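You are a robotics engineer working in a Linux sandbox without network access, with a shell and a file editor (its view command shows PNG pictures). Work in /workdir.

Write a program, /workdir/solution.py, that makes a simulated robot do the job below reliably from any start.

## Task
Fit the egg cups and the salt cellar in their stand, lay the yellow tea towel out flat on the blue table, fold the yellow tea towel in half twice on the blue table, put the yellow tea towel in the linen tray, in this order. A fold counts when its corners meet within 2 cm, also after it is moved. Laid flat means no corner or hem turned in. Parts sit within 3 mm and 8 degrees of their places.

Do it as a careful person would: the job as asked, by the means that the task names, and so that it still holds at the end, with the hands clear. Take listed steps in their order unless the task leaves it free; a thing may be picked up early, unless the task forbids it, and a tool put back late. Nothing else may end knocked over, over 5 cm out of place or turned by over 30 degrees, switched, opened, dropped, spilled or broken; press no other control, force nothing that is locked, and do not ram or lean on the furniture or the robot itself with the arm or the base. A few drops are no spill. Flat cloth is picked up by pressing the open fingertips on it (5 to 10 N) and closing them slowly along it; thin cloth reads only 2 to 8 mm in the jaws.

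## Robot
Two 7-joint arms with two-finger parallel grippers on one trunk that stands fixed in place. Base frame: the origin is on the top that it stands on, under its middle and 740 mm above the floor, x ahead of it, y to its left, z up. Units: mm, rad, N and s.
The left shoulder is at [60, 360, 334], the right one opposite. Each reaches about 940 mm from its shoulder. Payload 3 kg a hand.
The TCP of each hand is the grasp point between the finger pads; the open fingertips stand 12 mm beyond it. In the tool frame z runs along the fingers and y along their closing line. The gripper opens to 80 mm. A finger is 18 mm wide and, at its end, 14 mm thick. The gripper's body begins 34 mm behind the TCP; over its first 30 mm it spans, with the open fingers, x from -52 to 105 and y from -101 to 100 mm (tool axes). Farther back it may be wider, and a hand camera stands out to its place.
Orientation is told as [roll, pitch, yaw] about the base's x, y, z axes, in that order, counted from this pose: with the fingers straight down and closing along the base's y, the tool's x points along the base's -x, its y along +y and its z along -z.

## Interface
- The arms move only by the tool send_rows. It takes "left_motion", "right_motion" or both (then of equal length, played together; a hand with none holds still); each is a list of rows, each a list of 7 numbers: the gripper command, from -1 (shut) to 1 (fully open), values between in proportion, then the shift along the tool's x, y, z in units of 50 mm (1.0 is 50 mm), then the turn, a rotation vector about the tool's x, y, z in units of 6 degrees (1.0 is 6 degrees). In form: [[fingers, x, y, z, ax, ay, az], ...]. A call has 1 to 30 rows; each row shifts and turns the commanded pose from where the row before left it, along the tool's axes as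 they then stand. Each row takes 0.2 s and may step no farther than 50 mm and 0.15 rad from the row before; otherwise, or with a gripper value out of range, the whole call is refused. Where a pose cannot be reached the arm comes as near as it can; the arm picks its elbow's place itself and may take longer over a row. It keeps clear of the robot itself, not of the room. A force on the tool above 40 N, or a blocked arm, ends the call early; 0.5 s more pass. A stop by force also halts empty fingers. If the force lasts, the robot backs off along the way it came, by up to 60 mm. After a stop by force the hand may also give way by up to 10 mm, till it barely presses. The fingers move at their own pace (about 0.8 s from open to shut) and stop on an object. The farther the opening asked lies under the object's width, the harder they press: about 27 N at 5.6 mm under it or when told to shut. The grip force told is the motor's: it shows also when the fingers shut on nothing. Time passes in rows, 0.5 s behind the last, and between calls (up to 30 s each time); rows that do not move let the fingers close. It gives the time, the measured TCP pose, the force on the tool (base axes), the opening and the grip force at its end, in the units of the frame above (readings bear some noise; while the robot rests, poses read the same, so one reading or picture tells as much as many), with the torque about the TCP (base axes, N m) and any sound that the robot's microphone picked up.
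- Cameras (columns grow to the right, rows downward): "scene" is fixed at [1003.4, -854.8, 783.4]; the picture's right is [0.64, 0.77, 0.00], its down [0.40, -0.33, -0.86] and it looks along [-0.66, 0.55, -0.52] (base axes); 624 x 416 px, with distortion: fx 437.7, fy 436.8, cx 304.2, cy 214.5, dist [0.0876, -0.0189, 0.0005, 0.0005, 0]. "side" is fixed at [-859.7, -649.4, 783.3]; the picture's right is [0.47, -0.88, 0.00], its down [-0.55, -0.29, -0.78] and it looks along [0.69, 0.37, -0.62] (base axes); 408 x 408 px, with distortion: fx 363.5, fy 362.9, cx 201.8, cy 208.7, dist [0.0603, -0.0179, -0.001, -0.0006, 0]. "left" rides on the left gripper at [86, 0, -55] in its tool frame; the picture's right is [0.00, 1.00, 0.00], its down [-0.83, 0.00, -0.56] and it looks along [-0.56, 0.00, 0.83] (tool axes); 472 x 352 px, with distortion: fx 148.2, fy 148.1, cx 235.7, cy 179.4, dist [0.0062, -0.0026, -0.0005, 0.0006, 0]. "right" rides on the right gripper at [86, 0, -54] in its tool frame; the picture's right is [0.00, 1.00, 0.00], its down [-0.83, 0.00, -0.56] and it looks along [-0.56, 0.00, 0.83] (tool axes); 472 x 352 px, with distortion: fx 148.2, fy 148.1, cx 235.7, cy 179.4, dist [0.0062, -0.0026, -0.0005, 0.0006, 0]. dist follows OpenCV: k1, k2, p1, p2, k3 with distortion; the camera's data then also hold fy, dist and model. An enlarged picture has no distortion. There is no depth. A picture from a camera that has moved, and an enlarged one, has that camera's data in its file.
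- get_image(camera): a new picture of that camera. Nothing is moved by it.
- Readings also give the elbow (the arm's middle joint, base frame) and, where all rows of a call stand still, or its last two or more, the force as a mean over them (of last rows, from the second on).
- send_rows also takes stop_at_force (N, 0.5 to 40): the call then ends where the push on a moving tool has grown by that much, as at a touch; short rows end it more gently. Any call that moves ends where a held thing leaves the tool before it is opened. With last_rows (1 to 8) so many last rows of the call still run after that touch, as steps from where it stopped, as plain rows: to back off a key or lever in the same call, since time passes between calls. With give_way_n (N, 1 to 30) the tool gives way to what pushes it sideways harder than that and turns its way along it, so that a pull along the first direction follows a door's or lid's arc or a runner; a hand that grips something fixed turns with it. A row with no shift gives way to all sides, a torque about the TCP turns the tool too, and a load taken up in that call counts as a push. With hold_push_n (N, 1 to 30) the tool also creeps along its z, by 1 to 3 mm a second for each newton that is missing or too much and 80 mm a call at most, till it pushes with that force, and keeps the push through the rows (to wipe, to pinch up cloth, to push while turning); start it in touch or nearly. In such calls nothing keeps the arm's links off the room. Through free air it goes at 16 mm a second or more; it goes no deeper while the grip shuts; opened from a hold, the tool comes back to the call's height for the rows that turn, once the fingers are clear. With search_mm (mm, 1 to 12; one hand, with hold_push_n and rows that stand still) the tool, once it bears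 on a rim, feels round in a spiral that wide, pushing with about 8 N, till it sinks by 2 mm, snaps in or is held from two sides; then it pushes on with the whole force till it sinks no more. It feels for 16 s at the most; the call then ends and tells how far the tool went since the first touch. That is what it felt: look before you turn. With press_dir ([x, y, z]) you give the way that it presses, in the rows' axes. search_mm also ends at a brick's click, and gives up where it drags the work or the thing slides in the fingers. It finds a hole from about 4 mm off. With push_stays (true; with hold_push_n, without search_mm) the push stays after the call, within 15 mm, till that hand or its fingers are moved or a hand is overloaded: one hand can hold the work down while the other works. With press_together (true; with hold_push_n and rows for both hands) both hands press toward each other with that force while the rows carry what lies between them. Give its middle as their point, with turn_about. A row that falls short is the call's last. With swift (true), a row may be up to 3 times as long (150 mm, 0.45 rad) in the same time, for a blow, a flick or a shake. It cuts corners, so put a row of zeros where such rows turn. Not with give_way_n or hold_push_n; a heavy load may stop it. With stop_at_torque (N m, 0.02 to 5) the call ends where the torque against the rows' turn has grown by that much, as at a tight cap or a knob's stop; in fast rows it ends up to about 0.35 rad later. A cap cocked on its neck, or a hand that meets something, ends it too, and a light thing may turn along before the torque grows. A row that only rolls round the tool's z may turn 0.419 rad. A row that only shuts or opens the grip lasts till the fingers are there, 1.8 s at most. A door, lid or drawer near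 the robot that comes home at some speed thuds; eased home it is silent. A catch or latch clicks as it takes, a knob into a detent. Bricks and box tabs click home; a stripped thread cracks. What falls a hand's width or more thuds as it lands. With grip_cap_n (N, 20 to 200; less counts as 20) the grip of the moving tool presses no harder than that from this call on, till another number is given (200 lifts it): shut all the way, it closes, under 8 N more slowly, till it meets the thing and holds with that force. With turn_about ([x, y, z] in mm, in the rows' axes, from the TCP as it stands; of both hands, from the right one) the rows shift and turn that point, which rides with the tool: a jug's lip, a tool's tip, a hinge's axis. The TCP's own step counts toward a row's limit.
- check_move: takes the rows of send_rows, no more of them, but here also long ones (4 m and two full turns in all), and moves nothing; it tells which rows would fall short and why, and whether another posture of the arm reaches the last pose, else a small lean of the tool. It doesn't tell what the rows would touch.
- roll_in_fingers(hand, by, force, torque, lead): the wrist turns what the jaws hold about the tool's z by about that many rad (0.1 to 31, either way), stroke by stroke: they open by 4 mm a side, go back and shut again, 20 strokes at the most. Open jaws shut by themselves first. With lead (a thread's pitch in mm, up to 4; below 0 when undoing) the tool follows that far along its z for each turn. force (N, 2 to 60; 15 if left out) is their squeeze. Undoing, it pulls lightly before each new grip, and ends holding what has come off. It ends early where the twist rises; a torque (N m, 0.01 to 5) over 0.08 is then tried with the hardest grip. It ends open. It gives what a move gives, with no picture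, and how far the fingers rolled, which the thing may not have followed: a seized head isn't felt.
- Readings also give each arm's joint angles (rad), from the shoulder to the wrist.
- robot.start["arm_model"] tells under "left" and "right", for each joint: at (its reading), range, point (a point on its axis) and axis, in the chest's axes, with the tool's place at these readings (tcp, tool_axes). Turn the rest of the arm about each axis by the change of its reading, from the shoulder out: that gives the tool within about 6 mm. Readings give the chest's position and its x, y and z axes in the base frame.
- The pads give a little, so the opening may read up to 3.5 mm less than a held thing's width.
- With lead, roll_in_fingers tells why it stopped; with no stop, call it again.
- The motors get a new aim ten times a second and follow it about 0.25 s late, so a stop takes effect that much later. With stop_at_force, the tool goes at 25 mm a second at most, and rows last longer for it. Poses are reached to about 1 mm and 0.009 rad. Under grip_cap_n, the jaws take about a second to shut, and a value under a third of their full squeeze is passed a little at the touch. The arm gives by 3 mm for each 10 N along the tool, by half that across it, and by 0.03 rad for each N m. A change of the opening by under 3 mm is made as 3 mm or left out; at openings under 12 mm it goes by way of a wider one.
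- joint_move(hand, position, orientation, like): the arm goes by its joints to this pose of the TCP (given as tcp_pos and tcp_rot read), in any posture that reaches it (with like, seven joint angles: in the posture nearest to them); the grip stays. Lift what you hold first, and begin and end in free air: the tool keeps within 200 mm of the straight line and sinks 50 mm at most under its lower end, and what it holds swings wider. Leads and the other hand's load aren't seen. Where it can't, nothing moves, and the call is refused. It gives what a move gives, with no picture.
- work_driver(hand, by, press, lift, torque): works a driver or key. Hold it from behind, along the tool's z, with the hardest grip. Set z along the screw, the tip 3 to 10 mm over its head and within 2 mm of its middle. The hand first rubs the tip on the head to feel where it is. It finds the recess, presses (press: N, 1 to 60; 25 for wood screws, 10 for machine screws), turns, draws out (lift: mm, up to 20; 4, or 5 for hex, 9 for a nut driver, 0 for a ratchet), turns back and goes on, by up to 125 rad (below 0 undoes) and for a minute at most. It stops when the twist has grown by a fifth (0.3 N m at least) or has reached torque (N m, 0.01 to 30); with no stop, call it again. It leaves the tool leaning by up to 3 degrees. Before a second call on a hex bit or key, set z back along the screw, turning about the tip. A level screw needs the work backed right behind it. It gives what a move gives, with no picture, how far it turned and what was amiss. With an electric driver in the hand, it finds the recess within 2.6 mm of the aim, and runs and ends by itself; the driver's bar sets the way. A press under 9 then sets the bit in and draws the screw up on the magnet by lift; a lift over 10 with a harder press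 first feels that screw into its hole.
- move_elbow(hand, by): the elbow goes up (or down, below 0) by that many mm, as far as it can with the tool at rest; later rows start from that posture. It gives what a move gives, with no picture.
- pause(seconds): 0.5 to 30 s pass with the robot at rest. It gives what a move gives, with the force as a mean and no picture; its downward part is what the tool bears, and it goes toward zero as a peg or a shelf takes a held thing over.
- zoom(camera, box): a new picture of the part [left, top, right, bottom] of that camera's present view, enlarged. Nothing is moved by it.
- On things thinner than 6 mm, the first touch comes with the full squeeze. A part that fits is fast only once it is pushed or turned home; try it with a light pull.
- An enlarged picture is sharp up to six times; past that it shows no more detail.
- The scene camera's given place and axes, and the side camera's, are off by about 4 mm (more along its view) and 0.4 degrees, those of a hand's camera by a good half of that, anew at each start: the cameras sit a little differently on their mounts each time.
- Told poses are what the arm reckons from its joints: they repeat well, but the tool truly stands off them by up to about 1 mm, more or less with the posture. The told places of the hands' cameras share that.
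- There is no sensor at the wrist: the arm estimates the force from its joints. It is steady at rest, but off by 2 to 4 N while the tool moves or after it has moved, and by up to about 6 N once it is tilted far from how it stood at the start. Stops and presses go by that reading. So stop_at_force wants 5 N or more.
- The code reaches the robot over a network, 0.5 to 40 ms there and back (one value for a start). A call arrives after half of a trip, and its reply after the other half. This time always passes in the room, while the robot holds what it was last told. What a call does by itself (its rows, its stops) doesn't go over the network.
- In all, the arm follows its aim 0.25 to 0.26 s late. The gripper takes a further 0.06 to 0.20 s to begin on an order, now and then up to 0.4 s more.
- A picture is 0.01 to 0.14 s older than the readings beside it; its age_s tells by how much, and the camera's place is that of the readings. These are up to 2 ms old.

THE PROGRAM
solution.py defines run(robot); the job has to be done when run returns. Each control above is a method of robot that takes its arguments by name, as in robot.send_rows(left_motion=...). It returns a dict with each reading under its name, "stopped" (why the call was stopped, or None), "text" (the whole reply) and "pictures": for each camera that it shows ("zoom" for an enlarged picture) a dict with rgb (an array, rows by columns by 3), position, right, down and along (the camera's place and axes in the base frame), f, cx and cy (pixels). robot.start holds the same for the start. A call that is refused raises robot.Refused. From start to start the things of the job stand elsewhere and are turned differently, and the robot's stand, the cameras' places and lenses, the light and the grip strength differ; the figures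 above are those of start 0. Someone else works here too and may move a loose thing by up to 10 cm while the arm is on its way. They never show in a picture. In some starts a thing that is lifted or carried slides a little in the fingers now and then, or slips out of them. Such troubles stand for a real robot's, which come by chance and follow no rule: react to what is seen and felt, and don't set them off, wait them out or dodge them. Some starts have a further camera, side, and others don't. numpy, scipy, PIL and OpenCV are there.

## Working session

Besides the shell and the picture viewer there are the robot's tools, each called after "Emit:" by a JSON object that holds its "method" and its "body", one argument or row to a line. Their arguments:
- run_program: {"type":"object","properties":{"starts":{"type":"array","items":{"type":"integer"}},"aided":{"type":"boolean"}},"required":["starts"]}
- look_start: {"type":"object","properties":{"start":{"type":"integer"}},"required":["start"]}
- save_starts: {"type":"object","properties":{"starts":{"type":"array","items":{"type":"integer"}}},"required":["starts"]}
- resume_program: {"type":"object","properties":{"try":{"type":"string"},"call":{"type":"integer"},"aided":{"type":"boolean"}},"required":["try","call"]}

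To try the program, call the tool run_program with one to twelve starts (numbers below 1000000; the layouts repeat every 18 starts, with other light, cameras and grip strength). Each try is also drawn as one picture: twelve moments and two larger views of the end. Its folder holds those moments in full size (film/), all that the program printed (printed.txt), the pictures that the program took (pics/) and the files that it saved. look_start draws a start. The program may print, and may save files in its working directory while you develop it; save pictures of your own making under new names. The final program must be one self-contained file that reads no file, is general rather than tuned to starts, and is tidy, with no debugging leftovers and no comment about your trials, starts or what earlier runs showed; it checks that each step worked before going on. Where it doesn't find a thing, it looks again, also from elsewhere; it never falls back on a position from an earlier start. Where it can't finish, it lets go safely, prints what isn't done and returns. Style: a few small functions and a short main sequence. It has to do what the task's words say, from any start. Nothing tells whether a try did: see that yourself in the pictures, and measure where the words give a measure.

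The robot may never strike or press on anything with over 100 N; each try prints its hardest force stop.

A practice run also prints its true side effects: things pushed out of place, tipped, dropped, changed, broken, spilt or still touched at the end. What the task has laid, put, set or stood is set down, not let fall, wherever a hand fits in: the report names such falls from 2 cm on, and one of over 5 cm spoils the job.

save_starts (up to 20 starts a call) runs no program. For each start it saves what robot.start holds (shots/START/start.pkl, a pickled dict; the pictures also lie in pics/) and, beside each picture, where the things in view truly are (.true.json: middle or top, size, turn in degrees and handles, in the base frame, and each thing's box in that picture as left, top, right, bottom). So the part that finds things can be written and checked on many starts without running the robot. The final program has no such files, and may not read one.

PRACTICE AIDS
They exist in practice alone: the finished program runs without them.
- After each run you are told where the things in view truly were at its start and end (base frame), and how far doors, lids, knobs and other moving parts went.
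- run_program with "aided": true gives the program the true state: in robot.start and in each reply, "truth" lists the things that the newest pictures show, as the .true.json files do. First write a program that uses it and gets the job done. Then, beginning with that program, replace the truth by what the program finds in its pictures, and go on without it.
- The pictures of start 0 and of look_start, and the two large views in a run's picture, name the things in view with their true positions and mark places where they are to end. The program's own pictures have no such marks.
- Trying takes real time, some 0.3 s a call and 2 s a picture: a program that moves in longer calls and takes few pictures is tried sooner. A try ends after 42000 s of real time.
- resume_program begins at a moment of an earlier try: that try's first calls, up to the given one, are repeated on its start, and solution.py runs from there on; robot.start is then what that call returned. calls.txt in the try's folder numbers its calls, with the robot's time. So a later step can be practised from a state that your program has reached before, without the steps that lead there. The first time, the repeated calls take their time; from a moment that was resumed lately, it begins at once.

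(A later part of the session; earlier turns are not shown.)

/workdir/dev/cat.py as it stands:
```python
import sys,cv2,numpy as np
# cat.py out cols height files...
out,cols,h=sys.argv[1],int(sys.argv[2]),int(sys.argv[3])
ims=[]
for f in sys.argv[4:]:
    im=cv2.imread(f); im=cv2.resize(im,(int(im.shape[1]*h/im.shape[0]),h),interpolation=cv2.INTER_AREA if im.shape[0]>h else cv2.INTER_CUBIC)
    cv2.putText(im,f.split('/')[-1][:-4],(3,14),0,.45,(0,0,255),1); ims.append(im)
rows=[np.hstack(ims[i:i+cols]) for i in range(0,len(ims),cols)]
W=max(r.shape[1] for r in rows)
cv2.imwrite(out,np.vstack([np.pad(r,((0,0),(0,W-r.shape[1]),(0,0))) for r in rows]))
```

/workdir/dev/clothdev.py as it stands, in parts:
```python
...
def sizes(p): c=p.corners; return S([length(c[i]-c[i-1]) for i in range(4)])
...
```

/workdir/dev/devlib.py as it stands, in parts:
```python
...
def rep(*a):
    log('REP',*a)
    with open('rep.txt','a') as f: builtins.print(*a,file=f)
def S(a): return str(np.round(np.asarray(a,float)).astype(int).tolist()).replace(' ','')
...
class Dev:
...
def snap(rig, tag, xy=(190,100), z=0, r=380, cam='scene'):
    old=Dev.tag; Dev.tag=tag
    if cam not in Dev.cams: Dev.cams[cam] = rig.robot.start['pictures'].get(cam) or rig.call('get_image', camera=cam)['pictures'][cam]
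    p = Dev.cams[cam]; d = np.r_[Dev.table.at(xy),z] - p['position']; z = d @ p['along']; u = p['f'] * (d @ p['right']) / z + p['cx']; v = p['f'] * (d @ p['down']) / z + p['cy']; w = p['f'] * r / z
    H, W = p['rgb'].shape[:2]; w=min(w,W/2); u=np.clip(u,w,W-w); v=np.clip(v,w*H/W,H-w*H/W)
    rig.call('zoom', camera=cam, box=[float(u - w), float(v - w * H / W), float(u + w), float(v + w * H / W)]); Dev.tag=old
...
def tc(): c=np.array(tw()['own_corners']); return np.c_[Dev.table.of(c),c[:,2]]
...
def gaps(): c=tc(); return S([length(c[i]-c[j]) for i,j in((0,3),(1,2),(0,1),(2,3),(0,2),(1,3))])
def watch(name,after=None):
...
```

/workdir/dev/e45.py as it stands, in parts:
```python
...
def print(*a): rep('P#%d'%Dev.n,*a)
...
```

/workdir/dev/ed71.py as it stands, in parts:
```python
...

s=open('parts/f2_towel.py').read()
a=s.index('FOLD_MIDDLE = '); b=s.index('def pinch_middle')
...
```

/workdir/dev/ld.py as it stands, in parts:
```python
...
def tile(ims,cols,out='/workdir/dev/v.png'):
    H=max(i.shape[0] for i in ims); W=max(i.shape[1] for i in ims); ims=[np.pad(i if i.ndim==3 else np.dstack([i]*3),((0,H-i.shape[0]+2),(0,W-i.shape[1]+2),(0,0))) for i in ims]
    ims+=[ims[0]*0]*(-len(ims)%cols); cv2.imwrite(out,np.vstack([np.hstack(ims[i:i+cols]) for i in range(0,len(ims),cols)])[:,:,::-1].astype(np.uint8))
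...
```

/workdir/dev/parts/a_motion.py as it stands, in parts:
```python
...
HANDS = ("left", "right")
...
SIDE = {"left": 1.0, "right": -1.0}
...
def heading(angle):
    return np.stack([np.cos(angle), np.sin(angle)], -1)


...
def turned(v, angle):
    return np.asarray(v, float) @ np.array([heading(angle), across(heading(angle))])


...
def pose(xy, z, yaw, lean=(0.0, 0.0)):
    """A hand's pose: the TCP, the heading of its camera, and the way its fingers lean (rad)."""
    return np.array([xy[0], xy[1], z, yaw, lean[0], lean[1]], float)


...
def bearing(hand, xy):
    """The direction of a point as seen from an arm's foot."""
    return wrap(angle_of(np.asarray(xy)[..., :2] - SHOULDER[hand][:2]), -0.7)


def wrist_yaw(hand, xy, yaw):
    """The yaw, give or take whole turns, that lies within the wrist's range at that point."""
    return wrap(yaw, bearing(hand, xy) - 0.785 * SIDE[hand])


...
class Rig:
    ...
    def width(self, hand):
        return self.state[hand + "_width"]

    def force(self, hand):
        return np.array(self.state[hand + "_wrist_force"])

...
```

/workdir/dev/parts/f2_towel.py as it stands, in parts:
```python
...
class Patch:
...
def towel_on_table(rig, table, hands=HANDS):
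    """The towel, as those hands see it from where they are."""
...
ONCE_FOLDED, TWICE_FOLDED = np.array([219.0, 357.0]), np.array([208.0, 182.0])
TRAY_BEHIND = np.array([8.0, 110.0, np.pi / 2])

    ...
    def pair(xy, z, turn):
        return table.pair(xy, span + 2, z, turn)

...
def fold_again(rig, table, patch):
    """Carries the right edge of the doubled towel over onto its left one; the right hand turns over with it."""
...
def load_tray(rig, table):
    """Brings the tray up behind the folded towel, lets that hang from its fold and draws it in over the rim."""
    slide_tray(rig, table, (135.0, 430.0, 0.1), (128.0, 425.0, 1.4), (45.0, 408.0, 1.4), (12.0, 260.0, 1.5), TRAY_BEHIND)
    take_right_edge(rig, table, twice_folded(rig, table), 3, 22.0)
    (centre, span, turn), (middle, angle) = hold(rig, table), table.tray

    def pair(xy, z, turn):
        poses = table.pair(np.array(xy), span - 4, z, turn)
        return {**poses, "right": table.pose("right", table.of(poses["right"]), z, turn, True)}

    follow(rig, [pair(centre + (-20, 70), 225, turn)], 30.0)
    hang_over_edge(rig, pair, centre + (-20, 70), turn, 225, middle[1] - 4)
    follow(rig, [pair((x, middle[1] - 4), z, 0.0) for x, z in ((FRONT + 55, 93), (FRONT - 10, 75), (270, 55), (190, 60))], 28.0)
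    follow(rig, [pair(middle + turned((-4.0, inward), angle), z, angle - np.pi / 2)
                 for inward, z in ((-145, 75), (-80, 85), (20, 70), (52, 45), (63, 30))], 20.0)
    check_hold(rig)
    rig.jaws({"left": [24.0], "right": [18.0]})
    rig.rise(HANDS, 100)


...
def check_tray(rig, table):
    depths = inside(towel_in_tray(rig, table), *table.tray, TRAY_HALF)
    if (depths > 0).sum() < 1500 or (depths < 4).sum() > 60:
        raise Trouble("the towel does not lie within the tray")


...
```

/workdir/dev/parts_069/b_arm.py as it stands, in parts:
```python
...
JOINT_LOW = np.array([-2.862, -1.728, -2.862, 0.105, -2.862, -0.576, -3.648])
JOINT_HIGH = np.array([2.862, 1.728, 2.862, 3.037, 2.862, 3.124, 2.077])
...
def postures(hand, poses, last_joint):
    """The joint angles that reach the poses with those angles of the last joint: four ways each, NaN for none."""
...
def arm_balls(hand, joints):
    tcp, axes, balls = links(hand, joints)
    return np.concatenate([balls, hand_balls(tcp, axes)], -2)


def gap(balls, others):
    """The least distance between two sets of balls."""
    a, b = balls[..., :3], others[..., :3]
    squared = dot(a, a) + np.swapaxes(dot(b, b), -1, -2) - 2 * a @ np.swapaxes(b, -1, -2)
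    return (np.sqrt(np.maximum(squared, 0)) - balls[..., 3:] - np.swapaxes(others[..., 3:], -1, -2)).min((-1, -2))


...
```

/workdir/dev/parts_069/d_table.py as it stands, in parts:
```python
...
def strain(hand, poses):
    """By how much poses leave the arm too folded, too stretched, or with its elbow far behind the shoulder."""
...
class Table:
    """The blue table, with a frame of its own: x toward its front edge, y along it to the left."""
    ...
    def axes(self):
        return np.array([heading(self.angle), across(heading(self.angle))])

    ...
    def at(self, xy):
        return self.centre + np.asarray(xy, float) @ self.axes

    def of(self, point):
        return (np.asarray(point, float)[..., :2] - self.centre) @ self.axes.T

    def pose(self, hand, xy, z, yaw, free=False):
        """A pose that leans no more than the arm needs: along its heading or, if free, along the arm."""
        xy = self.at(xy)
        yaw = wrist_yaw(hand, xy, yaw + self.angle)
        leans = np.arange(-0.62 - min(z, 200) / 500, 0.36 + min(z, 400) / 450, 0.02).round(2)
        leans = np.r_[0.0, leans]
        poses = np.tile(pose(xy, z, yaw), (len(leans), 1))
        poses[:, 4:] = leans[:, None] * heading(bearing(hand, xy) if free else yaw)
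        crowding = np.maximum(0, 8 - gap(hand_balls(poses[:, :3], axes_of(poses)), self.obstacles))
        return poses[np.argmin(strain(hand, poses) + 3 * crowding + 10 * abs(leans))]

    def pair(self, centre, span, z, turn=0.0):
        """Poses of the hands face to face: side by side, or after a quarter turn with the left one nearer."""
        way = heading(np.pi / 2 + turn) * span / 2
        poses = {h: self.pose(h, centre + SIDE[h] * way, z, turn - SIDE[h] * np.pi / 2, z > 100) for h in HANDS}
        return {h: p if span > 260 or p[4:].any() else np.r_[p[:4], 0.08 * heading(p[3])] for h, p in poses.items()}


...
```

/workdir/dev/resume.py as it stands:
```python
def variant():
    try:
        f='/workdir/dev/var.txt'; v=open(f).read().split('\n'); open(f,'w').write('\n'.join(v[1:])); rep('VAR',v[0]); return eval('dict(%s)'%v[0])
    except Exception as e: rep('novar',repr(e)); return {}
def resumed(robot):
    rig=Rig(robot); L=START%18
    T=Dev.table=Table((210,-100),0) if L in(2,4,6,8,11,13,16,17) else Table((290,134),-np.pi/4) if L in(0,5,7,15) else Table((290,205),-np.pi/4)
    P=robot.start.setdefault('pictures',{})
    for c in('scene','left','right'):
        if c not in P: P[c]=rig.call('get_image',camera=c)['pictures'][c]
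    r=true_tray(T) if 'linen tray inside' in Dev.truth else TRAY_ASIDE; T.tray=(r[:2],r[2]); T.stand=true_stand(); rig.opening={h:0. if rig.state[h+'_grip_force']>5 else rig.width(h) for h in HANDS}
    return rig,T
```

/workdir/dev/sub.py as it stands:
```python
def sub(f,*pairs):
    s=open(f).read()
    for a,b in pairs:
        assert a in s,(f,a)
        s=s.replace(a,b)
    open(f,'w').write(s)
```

```bash
cd /workdir/dev; cat > t37.py <<'EOF'
import glob,sys
exec(''.join(open(f).read() for f in sorted(glob.glob('parts/*.py'))))
np.set_printoptions(precision=2,suppress=True,linewidth=200)
TS=dict(A=Table((210,-100),0),B=Table((290,134),-np.pi/4),C=Table((290,205),-np.pi/4))
def nat(h,p):
    J=postures(h,p[None],np.linspace(JOINT_LOW[6],JOINT_HIGH[6],1500))[0]
    ok=((J>JOINT_LOW)&(J<JOINT_HIGH)).all(1)&(J[:,5]>-.3)&(abs(J[:,4])<1.7)
    if not ok.any(): return None
    J=J[ok]; return J[np.argmin(abs(J[:,2])+.01*abs(J[:,4]))]
def P(T,hand,xy,z,yaw,base):
    xy=T.at(xy); yaw=wrist_yaw(hand,xy,yaw+T.angle)
    leans=np.arange(-.6,.5,.02); poses=np.tile(pose(xy,z,yaw),(len(leans),1)); poses[:,4:]=leans[:,None]*heading(bearing(hand,xy))+np.array(base)@T.axes
    return poses[np.argmin(strain(hand,poses)+10*abs(leans))]
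for ty in (95,110):
 for lr,pl in ((0,0),(0,.2),(.1,.2),(.2,.2)):
  print('tray y',ty,'lean',lr,'left pitch',pl)
  for k,T in TS.items():
    out=[]
    for x,z in ((430,93),(190,60),(90,85),(-12,70),(-55,30)):
        y=ty+12; span=186
        L=P(T,'left',(x,y+span/2),z,-np.pi/2,(0,-pl)); R=P(T,'right',(x,y-span/2),z,0,(0,lr))
        jl,jr=nat('left',L),nat('right',R)
        if jl is None or jr is None: out.append('   none%s%s        '%('L' if jl is None else ' ','R' if jr is None else ' ')); continue
        f=lambda p:','.join('%d'%v for v in np.degrees(p[4:]@T.axes.T))
        out.append('g%3d %6s %.1f/%.1f %5s %.1f/%.2f/%.1f'%(gap(arm_balls('left',jl),arm_balls('right',jr)),f(L),jl[3],jl[5],f(R),jr[3],jr[5],jr[4]))
    print(' ',k,' | '.join(out))
EOF
python3 t37.py
```

```text
tray y 95 lean 0 left pitch 0
  A g 15    0,0 1.9/0.7   0,0 1.9/0.68/-0.0 | g 25    0,0 2.6/0.3   0,0 2.6/0.27/-0.0 | g 25    0,0 2.9/0.2   0,0 2.8/0.25/0.0 | g 17   -3,6 3.0/0.3 -1,-3 3.0/0.22/0.0 | g 13   -3,8 3.0/0.2 -1,-4 3.0/0.07/0.0
  B g 20    5,1 1.2/0.9   0,0 2.1/0.57/0.0 | g  2    0,0 2.2/0.5   0,0 2.3/0.41/-0.0 | g -5    0,0 2.5/0.4   0,0 2.3/0.48/0.0 | g-14    0,0 2.8/0.2   0,0 2.2/0.49/0.0 | g-19    0,0 2.9/0.0   0,0 2.1/0.45/0.0
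  C g  5    0,0 1.3/0.9   0,0 2.0/0.62/-0.0 | g -8    0,0 2.3/0.4   0,0 2.1/0.50/-0.0 | g-16    0,0 2.6/0.3   0,0 2.0/0.58/-0.0 | g-24    0,0 2.8/0.2   0,0 1.9/0.61/0.0 | g-25    0,0 2.9/0.0   0,0 1.8/0.59/0.0
tray y 95 lean 0 left pitch 0.2
  A g 27  0,-11 1.9/0.6   0,0 1.9/0.68/-0.0 | g 36  0,-11 2.6/0.2   0,0 2.6/0.27/-0.0 | g 36  0,-11 2.8/0.1   0,0 2.8/0.25/0.0 | g 19   -8,3 3.0/0.3 -1,-3 3.0/0.22/0.0 | g 15   -6,6 2.9/0.2 -1,-4 3.0/0.07/0.0
  B g 34   8,-9 1.2/0.9   0,0 2.1/0.57/0.0 | g 16  0,-11 2.1/0.6   0,0 2.3/0.41/-0.0 | g 13  0,-11 2.5/0.5   0,0 2.3/0.48/0.0 | g 14  0,-11 2.7/0.4   0,0 2.2/0.49/0.0 | g 25  0,-11 2.8/0.3   0,0 2.1/0.45/0.0
  C g 27  0,-11 1.2/1.1   0,0 2.0/0.62/-0.0 | g 13  0,-11 2.2/0.6   0,0 2.1/0.50/-0.0 | g 13  0,-11 2.5/0.5   0,0 2.0/0.58/-0.0 | g 19  0,-11 2.7/0.4   0,0 1.9/0.61/0.0 | g 31  0,-11 2.8/0.3   0,0 1.8/0.59/0.0
tray y 95 lean 0.1 left pitch 0.2
  A g 32  0,-11 1.9/0.6   0,5 1.9/0.62/0.2 | g 17  0,-11 2.6/0.2   0,5 2.6/0.20/0.4 | g 41  0,-11 2.8/0.1   0,5 2.9/0.15/0.4 | g 19   -8,3 3.0/0.3 -4,-2 3.0/0.24/0.2 | g 15   -6,6 2.9/0.2 -3,-4 2.9/0.10/0.5
  B g 41   8,-9 1.2/0.9   0,5 2.2/0.43/0.1 | g 39  0,-11 2.1/0.6   0,5 2.4/0.26/0.0 | g 37  0,-11 2.5/0.5   0,5 2.3/0.33/-0.1 | g 37  0,-11 2.7/0.4   0,5 2.2/0.35/-0.1 | g 43  0,-11 2.8/0.3   0,5 2.1/0.31/-0.1
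  C g 43  0,-11 1.2/1.1   0,5 2.1/0.47/0.1 | g 37  0,-11 2.2/0.6   0,5 2.2/0.35/-0.0 | g 37  0,-11 2.5/0.5   0,5 2.1/0.43/-0.1 | g 41  0,-11 2.7/0.4   0,5 2.0/0.47/-0.1 | g 43  0,-11 2.8/0.3   0,5 1.9/0.45/-0.0
tray y 95 lean 0.2 left pitch 0.2
  A g 37  0,-11 1.9/0.6  0,11 1.9/0.59/0.3 | g -4  0,-11 2.6/0.2  0,11 2.6/0.19/0.9 | g  7  0,-11 2.8/0.1  0,11 2.8/0.13/1.0 | g 21   -8,3 3.0/0.3  -6,0 2.9/0.25/0.4 | g 15   -6,6 2.9/0.2 -5,-3 2.9/0.13/0.6
  B g 49   8,-9 1.2/0.9  0,11 2.2/0.31/0.3 | g 43  0,-11 2.1/0.6  0,11 2.4/0.10/0.0 | g 41  0,-11 2.5/0.5  0,11 2.4/0.18/-0.2 | g 41  0,-11 2.7/0.4  0,11 2.3/0.21/-0.1 | g 49  0,-11 2.8/0.3  0,11 2.2/0.17/-0.0
  C g 51  0,-11 1.2/1.1  0,11 2.1/0.33/0.2 | g 41  0,-11 2.2/0.6  0,11 2.2/0.20/-0.1 | g 41  0,-11 2.5/0.5  0,11 2.2/0.29/-0.2 | g 45  0,-11 2.7/0.4  0,11 2.0/0.33/-0.1 | g 51  0,-11 2.8/0.3  0,11 1.9/0.31/0.0
tray y 110 lean 0 left pitch 0
  A g 15    0,0 1.9/0.7   0,0 1.8/0.69/0.0 | g 25    0,0 2.6/0.2   0,0 2.6/0.29/-0.0 | g 25    0,0 2.9/0.2   0,0 2.8/0.26/-0.0 | g 19   -5,8 3.0/0.4   0,0 3.0/0.14/-0.0 | g 17  -4,11 3.0/0.2   0,0 3.0/-0.04/0.0
  B g 19    6,1 1.2/0.8   0,0 2.1/0.59/-0.0 | g  0    0,0 2.2/0.5   0,0 2.2/0.44/-0.0 | g -7    0,0 2.5/0.4   0,0 2.2/0.50/-0.0 | g-16    0,0 2.8/0.2   0,0 2.1/0.52/-0.0 | g-20    0,0 2.8/0.0   0,0 2.0/0.48/0.0
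  C g  3    0,0 1.3/1.0   0,0 1.9/0.64/-0.0 | g-10    0,0 2.3/0.4   0,0 2.0/0.53/0.0 | g-18    0,0 2.6/0.4   0,0 2.0/0.60/0.0 | g-24    0,0 2.8/0.2   0,0 1.8/0.64/-0.0 | g-25    0,0 2.8/0.0   0,0 1.7/0.62/-0.0
tray y 110 lean 0 left pitch 0.2
  A g 27  0,-11 2.0/0.6   0,0 1.8/0.69/0.0 | g 36  0,-11 2.6/0.2   0,0 2.6/0.29/-0.0 | g 35  0,-10 2.9/0.1   0,0 2.8/0.26/-0.0 | g 21  -10,6 3.0/0.4   0,0 3.0/0.14/-0.0 | g 18   -8,9 3.0/0.3   0,0 3.0/-0.04/0.0
  B g 33   9,-8 1.2/0.9   0,0 2.1/0.59/-0.0 | g 16  0,-11 2.1/0.6   0,0 2.2/0.44/-0.0 | g 13  0,-11 2.4/0.6   0,0 2.2/0.50/-0.0 | g 14  0,-11 2.7/0.4   0,0 2.1/0.52/-0.0 | g 24  0,-11 2.7/0.3   0,0 2.0/0.48/0.0
  C g 25  2,-10 1.2/1.0   0,0 1.9/0.64/-0.0 | g 13  0,-11 2.2/0.6   0,0 2.0/0.53/0.0 | g 13  0,-11 2.5/0.6   0,0 2.0/0.60/0.0 | g 19  0,-11 2.7/0.5   0,0 1.8/0.64/-0.0 | g 31  0,-11 2.7/0.3   0,0 1.7/0.62/-0.0
tray y 110 lean 0.1 left pitch 0.2
  A g 32  0,-11 2.0/0.6   0,5 1.9/0.63/0.2 | g 20  0,-11 2.6/0.2   0,5 2.6/0.21/0.4 | g 42  0,-10 2.9/0.1   0,5 2.8/0.16/0.4 | g 23  -10,6 3.0/0.4  -1,1 3.0/0.13/0.3 | g 19   -8,9 3.0/0.3  -1,0 2.9/0.04/1.0
  B g 40   9,-8 1.2/0.9   0,5 2.1/0.45/0.1 | g 39  0,-11 2.1/0.6   0,5 2.3/0.28/0.0 | g 37  0,-11 2.4/0.6   0,5 2.3/0.35/-0.1 | g 38  0,-11 2.7/0.4   0,5 2.2/0.38/-0.1 | g 43  0,-11 2.7/0.3   0,5 2.1/0.34/-0.1
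  C g 42  2,-10 1.2/1.0   0,5 2.0/0.50/0.1 | g 37  0,-11 2.2/0.6   0,5 2.1/0.38/-0.0 | g 37  0,-11 2.5/0.6   0,5 2.1/0.46/-0.1 | g 41  0,-11 2.7/0.5   0,5 1.9/0.50/-0.1 | g 43  0,-11 2.7/0.3   0,5 1.8/0.48/-0.0
tray y 110 lean 0.2 left pitch 0.2
  A g 37  0,-11 2.0/0.6  0,11 1.9/0.59/0.3 | g -3  0,-11 2.6/0.2  0,11 2.6/0.19/0.8 | g 12  0,-10 2.9/0.1  0,11 2.8/0.13/1.0 | g 25  -10,6 3.0/0.4  -3,3 2.9/0.15/0.6 | g 19   -8,9 3.0/0.3  -3,0 2.9/0.07/1.0
  B g 48   9,-8 1.2/0.9  0,11 2.2/0.32/0.3 | g 43  0,-11 2.1/0.6  0,11 2.4/0.13/0.0 | g 41  0,-11 2.4/0.6  0,11 2.3/0.20/-0.2 | g 42  0,-11 2.7/0.4  0,11 2.2/0.23/-0.1 | g 49  0,-11 2.7/0.3  0,11 2.1/0.20/-0.0
  C g 48  2,-10 1.2/1.0  0,11 2.1/0.36/0.2 | g 41  0,-11 2.2/0.6  0,11 2.2/0.22/-0.1 | g 41  0,-11 2.5/0.6  0,11 2.1/0.31/-0.2 | g 45  0,-11 2.7/0.5  0,11 2.0/0.36/-0.1 | g 51  0,-11 2.7/0.3  0,11 1.9/0.34/0.0
```

```bash
cd /workdir/dev; cp -r parts parts_070; cat > p1.py <<'EOF'
from sub import sub
sub('parts/d_table.py',
('''    def pose(self, hand, xy, z, yaw, free=False):
        """A pose that leans no more than the arm needs: along its heading or, if free, along the arm."""''',
'''    def pose(self, hand, xy, z, yaw, free=False, lean=(0.0, 0.0)):
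        """A pose with no more lean, beside the given one, than the arm needs: along its heading or, if free, along the arm."""'''),
('''        poses[:, 4:] = leans[:, None] * heading(bearing(hand, xy) if free else yaw)
''','''        poses[:, 4:] = leans[:, None] * heading(bearing(hand, xy) if free else yaw) + np.asarray(lean) @ self.axes
'''),
('''        poses = {h: self.pose(h, centre + SIDE[h] * way, z, turn - SIDE[h] * np.pi / 2, z > 100) for h in HANDS}
        return {h: p if span > 260 or p[4:].any() else np.r_[p[:4], 0.08 * heading(p[3])] for h, p in poses.items()}
''','''        poses = {h: self.pose(h, centre + SIDE[h] * way, z, turn - SIDE[h] * np.pi / 2, z > 100) for h in HANDS}
        return {h: p if span > 260 or p[4:].any() else np.r_[p[:4], 0.08 * heading(p[3])] for h, p in poses.items()}
'''))
sub('parts/f2_towel.py',
('TRAY_BEHIND = np.array([8.0, 110.0, np.pi / 2])','TRAY_BEHIND = np.array([8.0, 95.0, np.pi / 2])'),
('''        poses = table.pair(np.array(xy), span - 4, z, turn)
        return {**poses, "right": table.pose("right", table.of(poses["right"]), z, turn, True)}
''','''        way = heading(np.pi / 2 + turn)
        return {"left": table.pose("left", xy + way * (span - 8) / 2, z, turn - np.pi / 2, True, -0.2 * way),
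                "right": table.pose("right", xy - way * (span - 8) / 2, z, turn, True, 0.1 * way)}
'''),
('turn, 225, middle[1] - 4)','turn, 225, middle[1] + 13)'),
('pair((x, middle[1] - 4), z, 0.0)','pair((x, middle[1] + 13), z, 0.0)'),
('turned((-4.0, inward), angle)','turned((13.0, inward), angle)'))
EOF
python3 p1.py; cat > e45.py <<'EOF'
def stack(): c=tc(); return 'G%d x%s y%s z%s'%(max(eval(gaps())),S(c[:,0]),S(c[:,1]),S(c[:,2]))
def print(*a): rep('P#%d'%Dev.n,*a)
watch('take_right_edge',lambda r,rig,*a: rep('grips',rig.width('left'),rig.width('right'),stack()))
watch('hang_over_edge',lambda r,rig,*a: (snap(rig,'lhang',(430,100),130,200),rep('hang',stack())))
watch('twice_folded',lambda r,rig,*a: rep('F2',stack(),sizes(r)))
watch('follow',lambda r,rig,*a: (snap(rig,'fol',Dev.table.of(rig.aim['left'])+(60,-90),20,200),rep('fol',stack(),S(rig.force('left')),S(rig.force('right')))))
@guarded
def run(robot):
    rig,T=resumed(robot); rig.camera_error=dict(left=np.array([-4.2,.1]),right=np.array([1.7,1.]))
    fold_again(rig,T,towel_on_table(rig,T)); load_tray(rig,T); snap(rig,'loaded',T.tray[0],0,220); rep('LD',stack()); check_tray(rig,T); rep('END',stack())
EOF
cat clothdev.py; ./build.sh cupdev.py clothdev.py resume.py e45.py
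```

```text
def true_tray(T):
    if 'linen tray inside' not in Dev.truth: return np.r_[T.tray]
    t=Dev.truth['linen tray inside'][0]; return np.r_[T.of(t['top']),wrap(np.radians(t["yaw"])-T.angle+np.pi/2,T.tray[1] if T.tray else 0.7,np.pi)]
def sizes(p): c=p.corners; return S([length(c[i]-c[i-1]) for i in range(4)])
def w_survey(p,rig,T,hands=HANDS,*a,**k):
    c=tc()
    if len(hands)<2: return
    if p.area>.8*TOWEL.prod():
        k=[np.argmin(length(c[:,:2]-x)) for x in p.corners]; log('corners',S(c))
        rep('F#%d'%Dev.n,'z'+S(c[k,2]),'off'+S(length(c[k,:2]-p.corners)),'tip'+S(length(p.tips-p.corners)),'m%d'%p.misfit(TOWEL),'FLAT'*bool(p.is_flat()))
    else: rep('sv#%d'%Dev.n,'A%.2f'%(p.area/TOWEL.prod()),*([sizes(p),'m%d'%min(p.misfit(TWICE_FOLDED),p.misfit(ONCE_FOLDED))] if 'fold' in Dev.tag or 'load' in Dev.tag else []))
watch('survey',w_survey)
watch('pinch',lambda r,rig,T,spots,*a,**k: rep('p'+Dev.tag.replace('pinch_','')[:3],*['%s%s/%d'%(h[0],rig.width(h),rig.state[h+'_grip_force']) if rig.width(h)>1.2 else h[0]+'X' for h in spots]))
watch('stretch',lambda r,*a: rep('span',int(r)))
_pt=pinch_tip
def pinch_tip(rig,T,h,p,tip,*a):
    log('tip',S(tip)); rep('e%d a%d'%(length(tc()[:,:2]-tip).min(),np.degrees(p.angles[length(p.edge-tip).argmin()]))); return _pt(rig,T,h,p,tip,*a)
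watch('pinch_tip'); watch('press_corners',lambda r,*a: r and rep('ramp')); watch('lay_out',lambda r,rig,T,i: rep('in' if i else 'out'))
watch('see_tray',lambda r,rig,T: log('tray',S(np.r_[T.tray]*[1,1,57.3]),'err',F1((np.r_[T.tray]-true_tray(T))*[1,1,57.3])))
watch('slide_tray',lambda r,rig,T,*a: rep('tray #%d'%Dev.n,S(true_tray(T)*[1,1,57.3])))
watch('check_cameras',lambda r,rig,T: rep('cam',*[F1(rig.camera_error[h]) for h in HANDS]))
def w_pm(rig,T,p):
    c=tc()[:,:2]; m=[(c[i]+c[i-1])/2 for i in range(4)]; log('mid err',F1(nearest(np.array(m),p.near)-p.near),F1(nearest(np.array(m),p.far)-p.far)); return _pm(rig,T,p)
_pm=pinch_middle; pinch_middle=w_pm
def close_ups(rig,T,tag):
    old=Dev.tag; Dev.tag=tag; c=tc()
    m=c.mean(0)[:2]; h=min(HANDS,key=lambda h: length(T.of(rig.aim[h])-m))
    if rig.aim[h][2]>200: look(rig,h,square(T.at(m),50,8))
    Dev.tag=old
_fo=fold_once
def fold_once(rig,T,p):
    try: return _fo(rig,T,p)
    finally: rep('FOLD1',S(sorted(eval(gaps()))[:2])); log(S(tc()))
watch('load_tray',lambda r,rig,T: (snap(rig,'loaded',T.tray[0],0,220),0))
for n in 'fetch_towel hold_corners hold_long_edge pinch_corners pinch_middle take_right_edge hang_over_edge grip_edge fold_once fold_again drop_towel'.split(): watch(n)
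watch('flatten',lambda r,rig,*a: snap(rig,'flat'))
_ft=find_table
def find_table(rig): Dev.table=_ft(rig); return Dev.table
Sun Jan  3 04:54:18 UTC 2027
```

Emit:
{"method": "resume_program", "body": {
  "try": "066_start115",
  "call": 338,
  "aided": true
}}

```text
start 115: the program ran to its end; ended at 717 s after 91 calls; force stops 0; side effects: none; picture: runs/071_start115/film.png
truly, at the start (base frame, mm): egg cup stand middle [238.0, -251.0, 8.0], turned -89.0 degrees; banded egg cup middle [-16.0, -155.0, 26.0], turned 48.0 degrees; banded egg cup middle [132.0, -134.0, 26.0], turned 50.0 degrees; banded egg cup middle [337.0, -92.0, 26.0], turned -60.0 degrees; banded egg cup middle [78.0, -209.0, 26.0], turned -65.0 degrees; blue salt cellar middle [414.0, -118.0, 35.0], turned 86.0 degrees; yellow tea towel middle [-417.0, -422.0, 23.0], its own corners [[-261.0, -449.0, 1.0], [-377.0, -443.0, 1.0], [-454.0, -329.0, 24.0], [-500.0, -543.0, 1.0]], 25% lying open; linen tray inside top [625.0, 361.0, 5.0], turned -117.0 degrees
truly, at the end (base frame, mm): egg cup stand middle [241.0, -248.0, 8.0], turned -89.0 degrees; banded egg cup middle [279.0, -207.0, 34.0], turned 3.0 degrees; banded egg cup middle [202.0, -289.0, 34.0], turned 171.0 degrees; banded egg cup middle [281.0, -288.0, 34.0], turned -150.0 degrees; banded egg cup middle [199.0, -208.0, 34.0], turned -50.0 degrees; blue salt cellar middle [241.0, -248.0, 43.0], turned 116.0 degrees; yellow tea towel middle [212.0, 69.0, 18.0], its own corners [[185.0, 8.0, 2.0], [196.0, 118.0, 8.0], [191.0, 72.0, 1.0], [217.0, 13.0, 1.0]], 21% lying open; blue table top [290.0, 134.0, 0.0], turned -135.0 degrees; linen tray inside top [358.0, 196.0, 5.0], turned -45.0 degrees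; linen tray middle [358.0, 196.0, 15.0], turned 135.0 degrees
```

```bash
cd /workdir/dev; cat ../runs/071*/rep.txt; grep '^#' ../runs/071*/log.txt | tail -40 | cut -c1-330; ls ../runs/071*/*.png
```

```text
ptak l1.7/30
grips 1.7 4.3 G353 x[402,399,404,399] y[-147,200,195,-151] z[23,-17,-9,26]
sv#34 A0.21 [182,204,181,196] m6
F2 G11 x[403,395,400,401] y[213,217,213,219] z[-21,-27,-23,-23] [182,204,181,196]
tray #48 [5,92,90]
sv#52 A0.21 [182,204,181,196] m6
F2 G11 x[403,395,400,401] y[213,217,213,219] z[-21,-27,-23,-23] [182,204,181,196]
ptak l3.3/6
grips 3.3 7.6 G33 x[407,379,390,400] y[194,200,200,204] z[-22,-37,-35,-29]
fol G37 x[426,414,431,428] y[165,139,152,161] z[141,118,124,121] [9,-7,-3] [-7,6,1]
fol G46 x[455,426,437,450] y[-44,-18,-49,-47] z[141,117,126,122] [-4,-6,-2] [3,2,0]
hang G45 x[453,426,436,450] y[-42,-16,-48,-45] z[141,117,126,121]
fol G39 x[296,321,304,310] y[-35,-9,-44,-36] z[4,1,1,2] [-1,-6,0] [5,4,-1]
fol G38 x[72,90,76,84] y[-37,-12,-47,-38] z[14,6,6,7] [-1,-9,4] [5,4,1]
LD G38 x[7,20,-2,10] y[-44,-20,-51,-46] z[20,6,8,7]
EXC #90 Trouble('the towel does not lie within the tray') ['check_tray']
#51 s10_twice_folded_l
#52 s11_twice_folded_r
#53 joint_mov t 654.9 r [-30.2 -850.2 460.3 239.8 -0.1 -0.1] F[0,0,0] w16.2/0.1 q[-2.54,-0.53,-0.31,2.24,-0.15,1.41,0.1] e[121,-288,647] 
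#54 send_rows t 657.9 l [200.6 28.1 199.9 0.1 0.1 0.0] F[3,-1,-1] w19.8/0.0 q[0.62,0.12,0.11,2.3,-0.02,0.73,-0.04] e[151,285,639] 
#55 send_rows t 659.1 l [201.0 26.9 100.9 3.9 0.1 0.1] F[4,-3,-1] w41.9/0.1 q[0.63,0.33,0.09,2.32,-0.07,0.49,0.06] e[201,248,606] 
#56 send_rows t 660.2 l [200.6 27.3 43.9 3.9 -0.4 4.8] F[2,-2,-1] w41.9/0.0 q[0.73,0.47,-0.01,2.29,-0.21,0.39,0.21] e[222,214,577] 
#57 send_rows t 661.8 l [200.7 27.7 19.2 3.9 -0.3 4.8] F[2,-2,-1] w41.9/0.0 q[0.74,0.54,-0.02,2.27,-0.22,0.35,0.22] e[233,204,563] 
#58 send_rows t 663.1 l [200.8 27.8 17.3 3.9 -0.3 4.8] F[3,-2,-1] w41.9/0.1 q[0.74,0.55,-0.02,2.26,-0.23,0.34,0.22] e[234,203,561] 
#59 send_rows t 664.4 l [200.5 27.8 16.4 3.9 -0.3 4.8] F[3,-2,-2] w41.9/0.0 q[0.74,0.55,-0.02,2.26,-0.23,0.34,0.22] e[234,202,561] 
#60 send_rows t 665.8 l [200.6 28.3 15.4 3.9 -0.3 4.7] F[2,-1,1] w41.6/0.1 q[0.74,0.55,-0.02,2.26,-0.23,0.34,0.22] e[235,202,560] 
#61 send_rows t 667.1 l [200.7 28.3 15.2 3.9 -0.3 4.5] F[1,0,6] w41.6/0.1 q[0.73,0.55,-0.01,2.26,-0.22,0.34,0.21] e[236,203,560] 
#62 send_rows t 669.8 l [200.1 48.4 16.3 3.8 -0.3 5.1] F[1,-4,6] w9.9/27.7 q[0.71,0.55,-0.02,2.26,-0.23,0.34,0.19] e[240,208,560] 
#63 send_rows t 670.5 l [199.6 48.8 17.5 3.8 -0.4 5.1] F[1,-3,4] w9.6/26.9 q[0.71,0.55,-0.02,2.26,-0.23,0.34,0.19] e[239,209,561] 
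#64 send_rows t 671.7 l [198.4 49.4 54.5 3.9 -0.5 5.0] F[3,-4,-2] w3.3/6.8 q[0.69,0.45,-0.01,2.29,-0.22,0.41,0.17] e[223,226,584] 
#65 send_rows t 672.4 l [199.3 49.8 33.2 3.9 -0.6 5.0] F[3,-1,0] w3.3/6.8 q[0.7,0.5,-0.01,2.28,-0.23,0.37,0.18] e[233,216,571] 
#66 joint_mov t 678.4 r [386.1 55.5 127.1 -270.1 -46.0 0.1] F[-1,0,1] w16.2/0.1 q[0.24,0.67,0.02,1.68,0.68,1.34,-0.88] e[313,-297,530] 
#67 send_rows t 679.3 r [418.3 55.0 52.0 90.1 -46.0 -0.2] F[-1,0,2] w79.9/0.0 q[0.2,0.86,0.02,1.54,0.66,1.31,-0.94] e[348,-300,477] 
#68 send_rows t 681.2 r [366.0 54.5 -1.4 90.0 -45.8 -0.1] F[-1,0,2] w79.9/0.1 q[0.24,0.91,0.06,1.63,0.7,1.16,-0.97] e[350,-283,463] 
#69 send_rows t 683.4 r [364.8 55.2 41.7 90.0 -45.8 -0.1] F[0,0,2] w79.9/0.0 q[0.26,0.81,0.04,1.67,0.71,1.2,-0.94] e[336,-284,491] 
#70 send_rows t 686.2 r [389.2 56.1 15.4 90.1 -46.4 -0.2] F[-7,5,7] w7.6/20.3 q[0.23,0.91,0.04,1.58,0.69,1.23,-0.96] e[351,-289,464] 
#71 send_rows t 688.4 l [185.0 119.9 225.2 1.3 11.7 0.2] F[9,-8,-3] w3.0/7.0 q[0.44,0.0,0.1,2.44,0.09,0.51,-0.3] e[131,317,650] r [364.6 125.2 223.9 91.5 -6.4 -0.4] F[-8,6,0] w6.9/18.9 q[0.64,0.47,-0.17,1.69,0.21,1.03,-0.45] e[242,-242,578] 
#72 send_rows t 689.1 l [184.2 120.1 225.7 1.3 11.7 0.2] F[9,-7,-3] w3.0/5.7 q[0.44,-0.0,0.1,2.44,0.09,0.51,-0.29] e[130,318,650] r [369.1 125.0 225.8 91.7 -5.7 -0.1] F[-7,6,1] w6.6/18.0 q[0.64,0.47,-0.18,1.69,0.21,1.02,-0.45] e[242,-243,579] 
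#73 s12_fol_s
#74 send_rows t 692.4 l [428.2 201.3 223.9 -89.8 9.6 -8.8] F[-2,-5,-1] w2.6/4.9 q[0.36,0.79,0.17,1.21,0.08,1.03,-1.91] e[319,246,498] r [433.9 17.2 226.6 0.2 0.9 6.4] F[1,2,0] w5.9/15.9 q[0.76,0.21,-0.42,2.15,0.18,0.71,1.0] e[183,-290,628] 
#75 send_rows t 693.1 l [430.1 201.6 224.3 -90.0 10.0 -8.9] F[-4,-6,-2] w3.0/6.0 q[0.36,0.8,0.18,1.2,0.09,1.03,-1.92] e[319,246,497] r [429.8 17.1 225.8 -0.4 0.0 5.8] F[3,2,0] w6.3/17.4 q[0.76,0.21,-0.42,2.14,0.19,0.73,1.0] e[184,-289,628] 
#76 s13_fol_s
#77 s14_lhang_s
#78 send_rows t 696.8 l [190.3 202.9 58.3 -90.4 0.4 -11.7] F[-1,-6,0] w2.6/5.7 q[0.16,0.52,0.21,2.14,0.16,0.58,-2.15] e[281,307,568] r [190.4 17.5 60.7 -0.5 0.1 5.9] F[5,4,-1] w6.3/16.8 q[1.13,0.46,-0.29,2.33,0.41,0.29,1.27] e[172,-181,583] 
#79 s15_fol_s
#80 send_rows t 700.6 l [-50.6 204.8 29.3 -90.6 0.2 -11.7] F[-1,-9,4] w4.0/8.7 q[-0.1,0.26,0.23,2.77,0.41,0.26,-2.65] e[221,358,618] r [-51.4 20.0 31.9 -1.1 -0.0 5.8] F[5,4,1] w6.3/17.0 q[1.52,0.63,-0.28,2.12,0.33,0.34,1.8] e[94,-112,543] 
#81 s16_fol_s
#82 send_rows t 702.6 l [-50.2 203.9 29.5 -90.6 0.2 -11.8] F[3,-3,0] w24.1/0.1 q[-0.1,0.26,0.23,2.77,0.41,0.27,-2.65] e[220,357,619] r [-51.1 21.1 32.6 -1.5 0.2 6.0] F[0,0,-2] w17.5/0.2 q[1.53,0.63,-0.28,2.12,0.33,0.34,1.81] e[93,-111,543] 
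#83 send_rows t 704.7 l [-51.1 205.6 128.7 -90.6 -0.0 -11.3] F[3,-2,-3] w24.1/0.0 q[-0.09,-0.12,0.2,2.82,0.32,0.59,-2.54] e[103,348,658] r [-53.2 17.3 129.8 -0.9 0.2 5.5] F[1,0,-2] w17.5/0.1 q[1.62,0.4,-0.39,2.17,0.21,0.52,1.89] e[82,-165,595] 
#84 s17_loaded_s
#85 s18_loaded_s
#86 joint_mov t 707.5 r [-33.4 -161.4 163.3 12.0 7.5 -7.6] F[-1,0,-2] w17.5/0.2 q[1.53,-0.01,-0.17,2.55,-0.06,0.79,1.98] e[77,-284,651] 
#87 joint_mov t 711.5 r [623.8 -505.9 311.5 -53.6 -4.8 -1.7] F[-1,0,0] w17.5/0.1 q[-0.52,-0.27,-0.23,2.4,-0.1,1.1,1.03] e[45,-373,660] 
#88 joint_mov t 715.5 r [-30.2 -849.6 459.8 -120.1 0.1 -0.1] F[0,-1,-1] w17.5/0.0 q[-2.53,-0.53,-0.31,2.24,-0.15,1.41,0.1] e[121,-287,647] 
#89 joint_mov t 717.4 l [119.8 96.0 350.4 -90.0 0.0 0.2] F[3,-1,-1] w24.1/0.1 q[0.42,-0.3,0.14,2.35,0.04,1.09,-1.83] e[40,356,660] 
#90 s19_see_tray_l
../runs/071_start115/film.png
../runs/071_start115/s01__s.png
../runs/071_start115/s02__l.png
../runs/071_start115/s03__r.png
../runs/071_start115/s04__l.png
../runs/071_start115/s05__r.png
../runs/071_start115/s06_twice_folded_l.png
../runs/071_start115/s07_twice_folded_r.png
../runs/071_start115/s08_see_tray_l.png
../runs/071_start115/s09_see_tray_l.png
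../runs/071_start115/s10_twice_folded_l.png
../runs/071_start115/s11_twice_folded_r.png
../runs/071_start115/s12_fol_s.png
../runs/071_start115/s13_fol_s.png
../runs/071_start115/s14_lhang_s.png
../runs/071_start115/s15_fol_s.png
../runs/071_start115/s16_fol_s.png
../runs/071_start115/s17_loaded_s.png
../runs/071_start115/s18_loaded_s.png
../runs/071_start115/s19_see_tray_l.png
```

```bash
cd /workdir/dev; R=../runs/071_start115; cat mon.sh; ./mon.sh 3 400 $R/s12_fol_s.png $R/s14_lhang_s.png $R/s15_fol_s.png $R/s16_fol_s.png $R/s17_loaded_s.png $R/s19_see_tray_l.png; ls $R/film | head -20
```

```text
#!/bin/bash
# mon.sh cols height files... : montage, or a blank picture
rm -f /workdir/dev/v.png; c=$1; h=$2; shift 2; F=$(ls "$@" 2>/dev/null); [ -n "$F" ] && python3 /workdir/dev/cat.py /workdir/dev/v.png $c $h $F
00_542s.png
01_543s.png
02_543s.png
03_571s.png
04_602s.png
05_602s.png
06_635s.png
07_635s.png
08_670s.png
09_707s.png
10_707s.png
11_717s.png
```

View /workdir/dev/v.png

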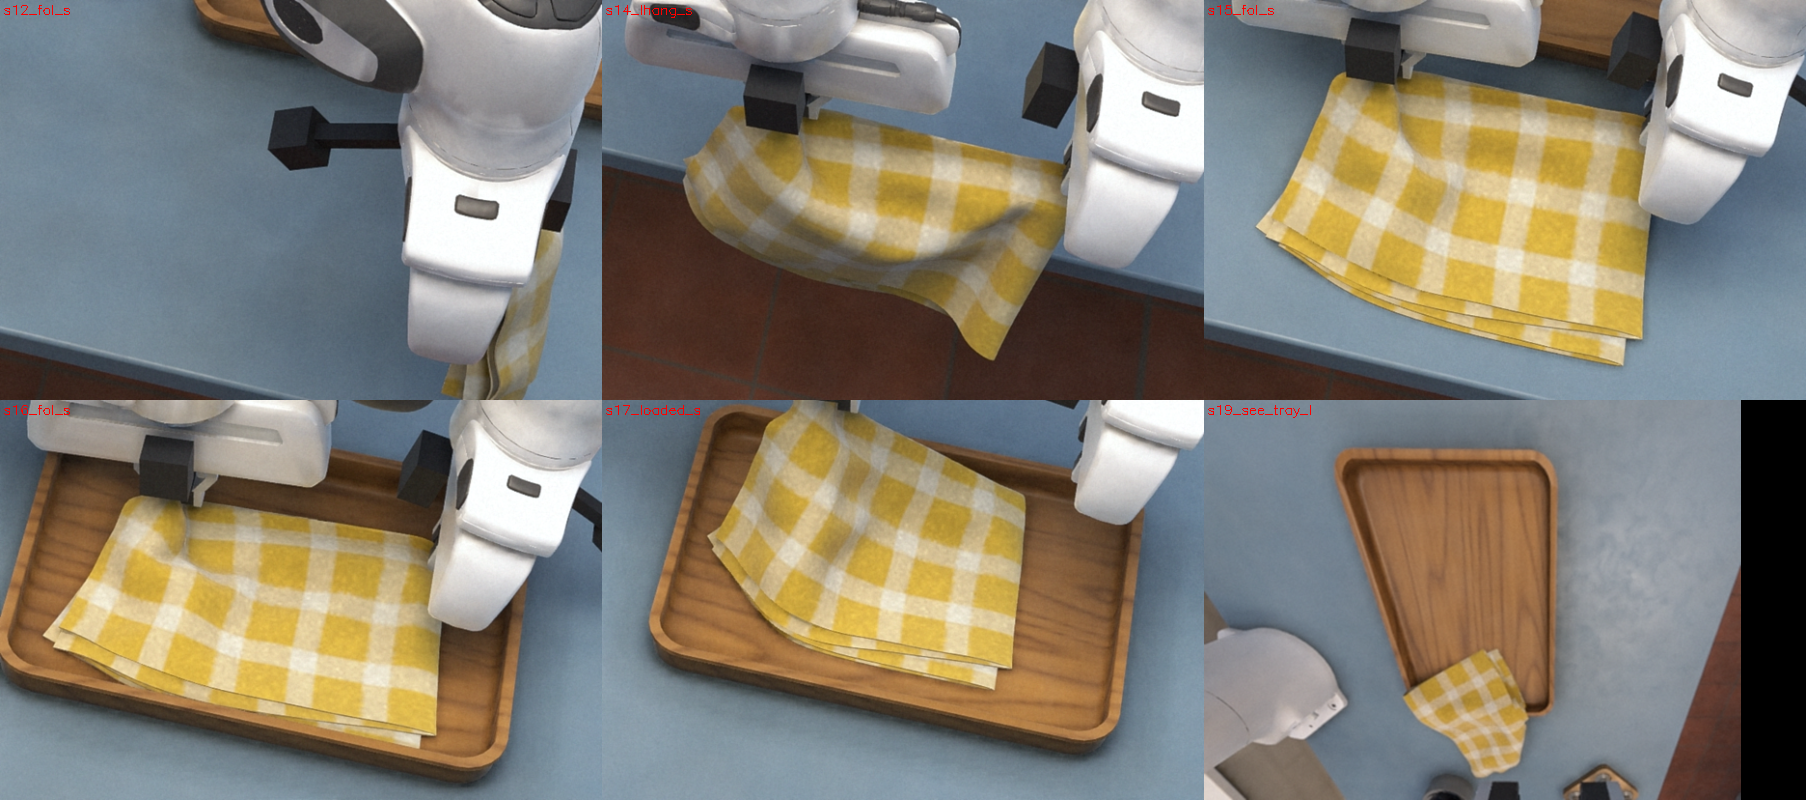

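```bash
cd /workdir/dev; grep -l 'def load_tray\|def load' *.py parts*/*.py | xargs ls -lt | head -20; grep -H '^LD\|^intray' ../runs/*/rep.txt | cut -c1-150 | tail -40; ls *.md *.txt 2>/dev/null
```

```text
-rw-r--r-- 1 agent agent 29511 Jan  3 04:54 parts/f2_towel.py
-rw-r--r-- 1 agent agent 29417 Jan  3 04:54 parts_070/f2_towel.py
-rw-r--r-- 1 agent agent 15416 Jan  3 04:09 ed71.py
-rw-r--r-- 1 agent agent 29053 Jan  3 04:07 parts_069/f2_towel.py
-rw-r--r-- 1 agent agent  5063 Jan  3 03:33 e43.py
-rw-r--r-- 1 agent agent 29053 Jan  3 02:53 parts_065/f2_towel.py
-rw-r--r-- 1 agent agent 27406 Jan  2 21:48 parts_057/f2_towel.py
-rw-r--r-- 1 agent agent 24901 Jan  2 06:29 parts_051/f2_towel.py
-rw-r--r-- 1 agent agent 24558 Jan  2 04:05 parts_046/f2_towel.py
-rw-r--r-- 1 agent agent 18977 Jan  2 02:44 parts_029/f2_towel.py
-rw-r--r-- 1 agent agent  1047 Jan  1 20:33 ld.py
-rw-r--r-- 1 agent agent  1240 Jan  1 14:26 util.py
-rw-r--r-- 1 agent agent   801 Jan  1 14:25 mont.py
../runs/057_start167/rep.txt:intray 0 0
../runs/065_start168/rep.txt:intray 0 0
../runs/065_start168/rep.txt:intray 0 0
../runs/065_start169/rep.txt:intray 0 0
../runs/065_start169/rep.txt:intray 0 0
../runs/065_start169/rep.txt:intray 0 0
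../runs/065_start170/rep.txt:intray 0 0
../runs/065_start170/rep.txt:LD G23 x[0,3,2,-15] y[0,4,3,0] z[6,9,10,22]
../runs/065_start170/rep.txt:intray 3238 0
../runs/065_start170/rep.txt:intray 3485 0
../runs/065_start171/rep.txt:intray 21 21
../runs/065_start171/rep.txt:intray 560 560
../runs/065_start172/rep.txt:intray 0 0
../runs/065_start172/rep.txt:intray 0 0
../runs/065_start172/rep.txt:intray 0 0
../runs/065_start173/rep.txt:LD G19 x[0,-19,-18,-4] y[0,-4,0,5] z[6,7,12,15]
../runs/065_start173/rep.txt:intray 3042 0
../runs/065_start173/rep.txt:intray 3161 0
../runs/065_start174/rep.txt:intray 2241 1084
../runs/065_start174/rep.txt:intray 0 0
../runs/065_start174/rep.txt:intray 2641 1004
../runs/065_start174/rep.txt:intray 0 0
../runs/065_start175/rep.txt:intray 0 0
../runs/065_start175/rep.txt:intray 0 0
../runs/065_start176/rep.txt:intray 0 0
../runs/065_start176/rep.txt:intray 0 0
../runs/065_start176/rep.txt:intray 0 0
../runs/065_start177/rep.txt:LD G40 x[0,3,-20,-31] y[0,7,-13,-14] z[6,7,9,13]
../runs/065_start177/rep.txt:intray 3576 0
../runs/065_start177/rep.txt:intray 2896 0
../runs/065_start178/rep.txt:intray 0 0
../runs/065_start178/rep.txt:intray 0 0
../runs/065_start178/rep.txt:intray 501 501
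../runs/065_start179/rep.txt:LD G46 x[0,15,19,-27] y[0,10,10,6] z[6,8,9,13]
../runs/065_start179/rep.txt:intray 3076 0
../runs/065_start179/rep.txt:intray 3206 0
../runs/067_start115/rep.txt:LD G56 x[-54,-13,-57,-65] y[207,219,216,199] z[22,6,16,12]
../runs/069_start115/rep.txt:LD G18 x[71,85,82,87] y[-73,-81,-81,-66] z[12,6,10,9]
../runs/070_start115/rep.txt:LD G18 x[39,49,50,51] y[-44,-51,-51,-46] z[27,19,32,15]
../runs/071_start115/rep.txt:LD G38 x[7,20,-2,10] y[-44,-20,-51,-46] z[20,6,8,7]
var.txt
```

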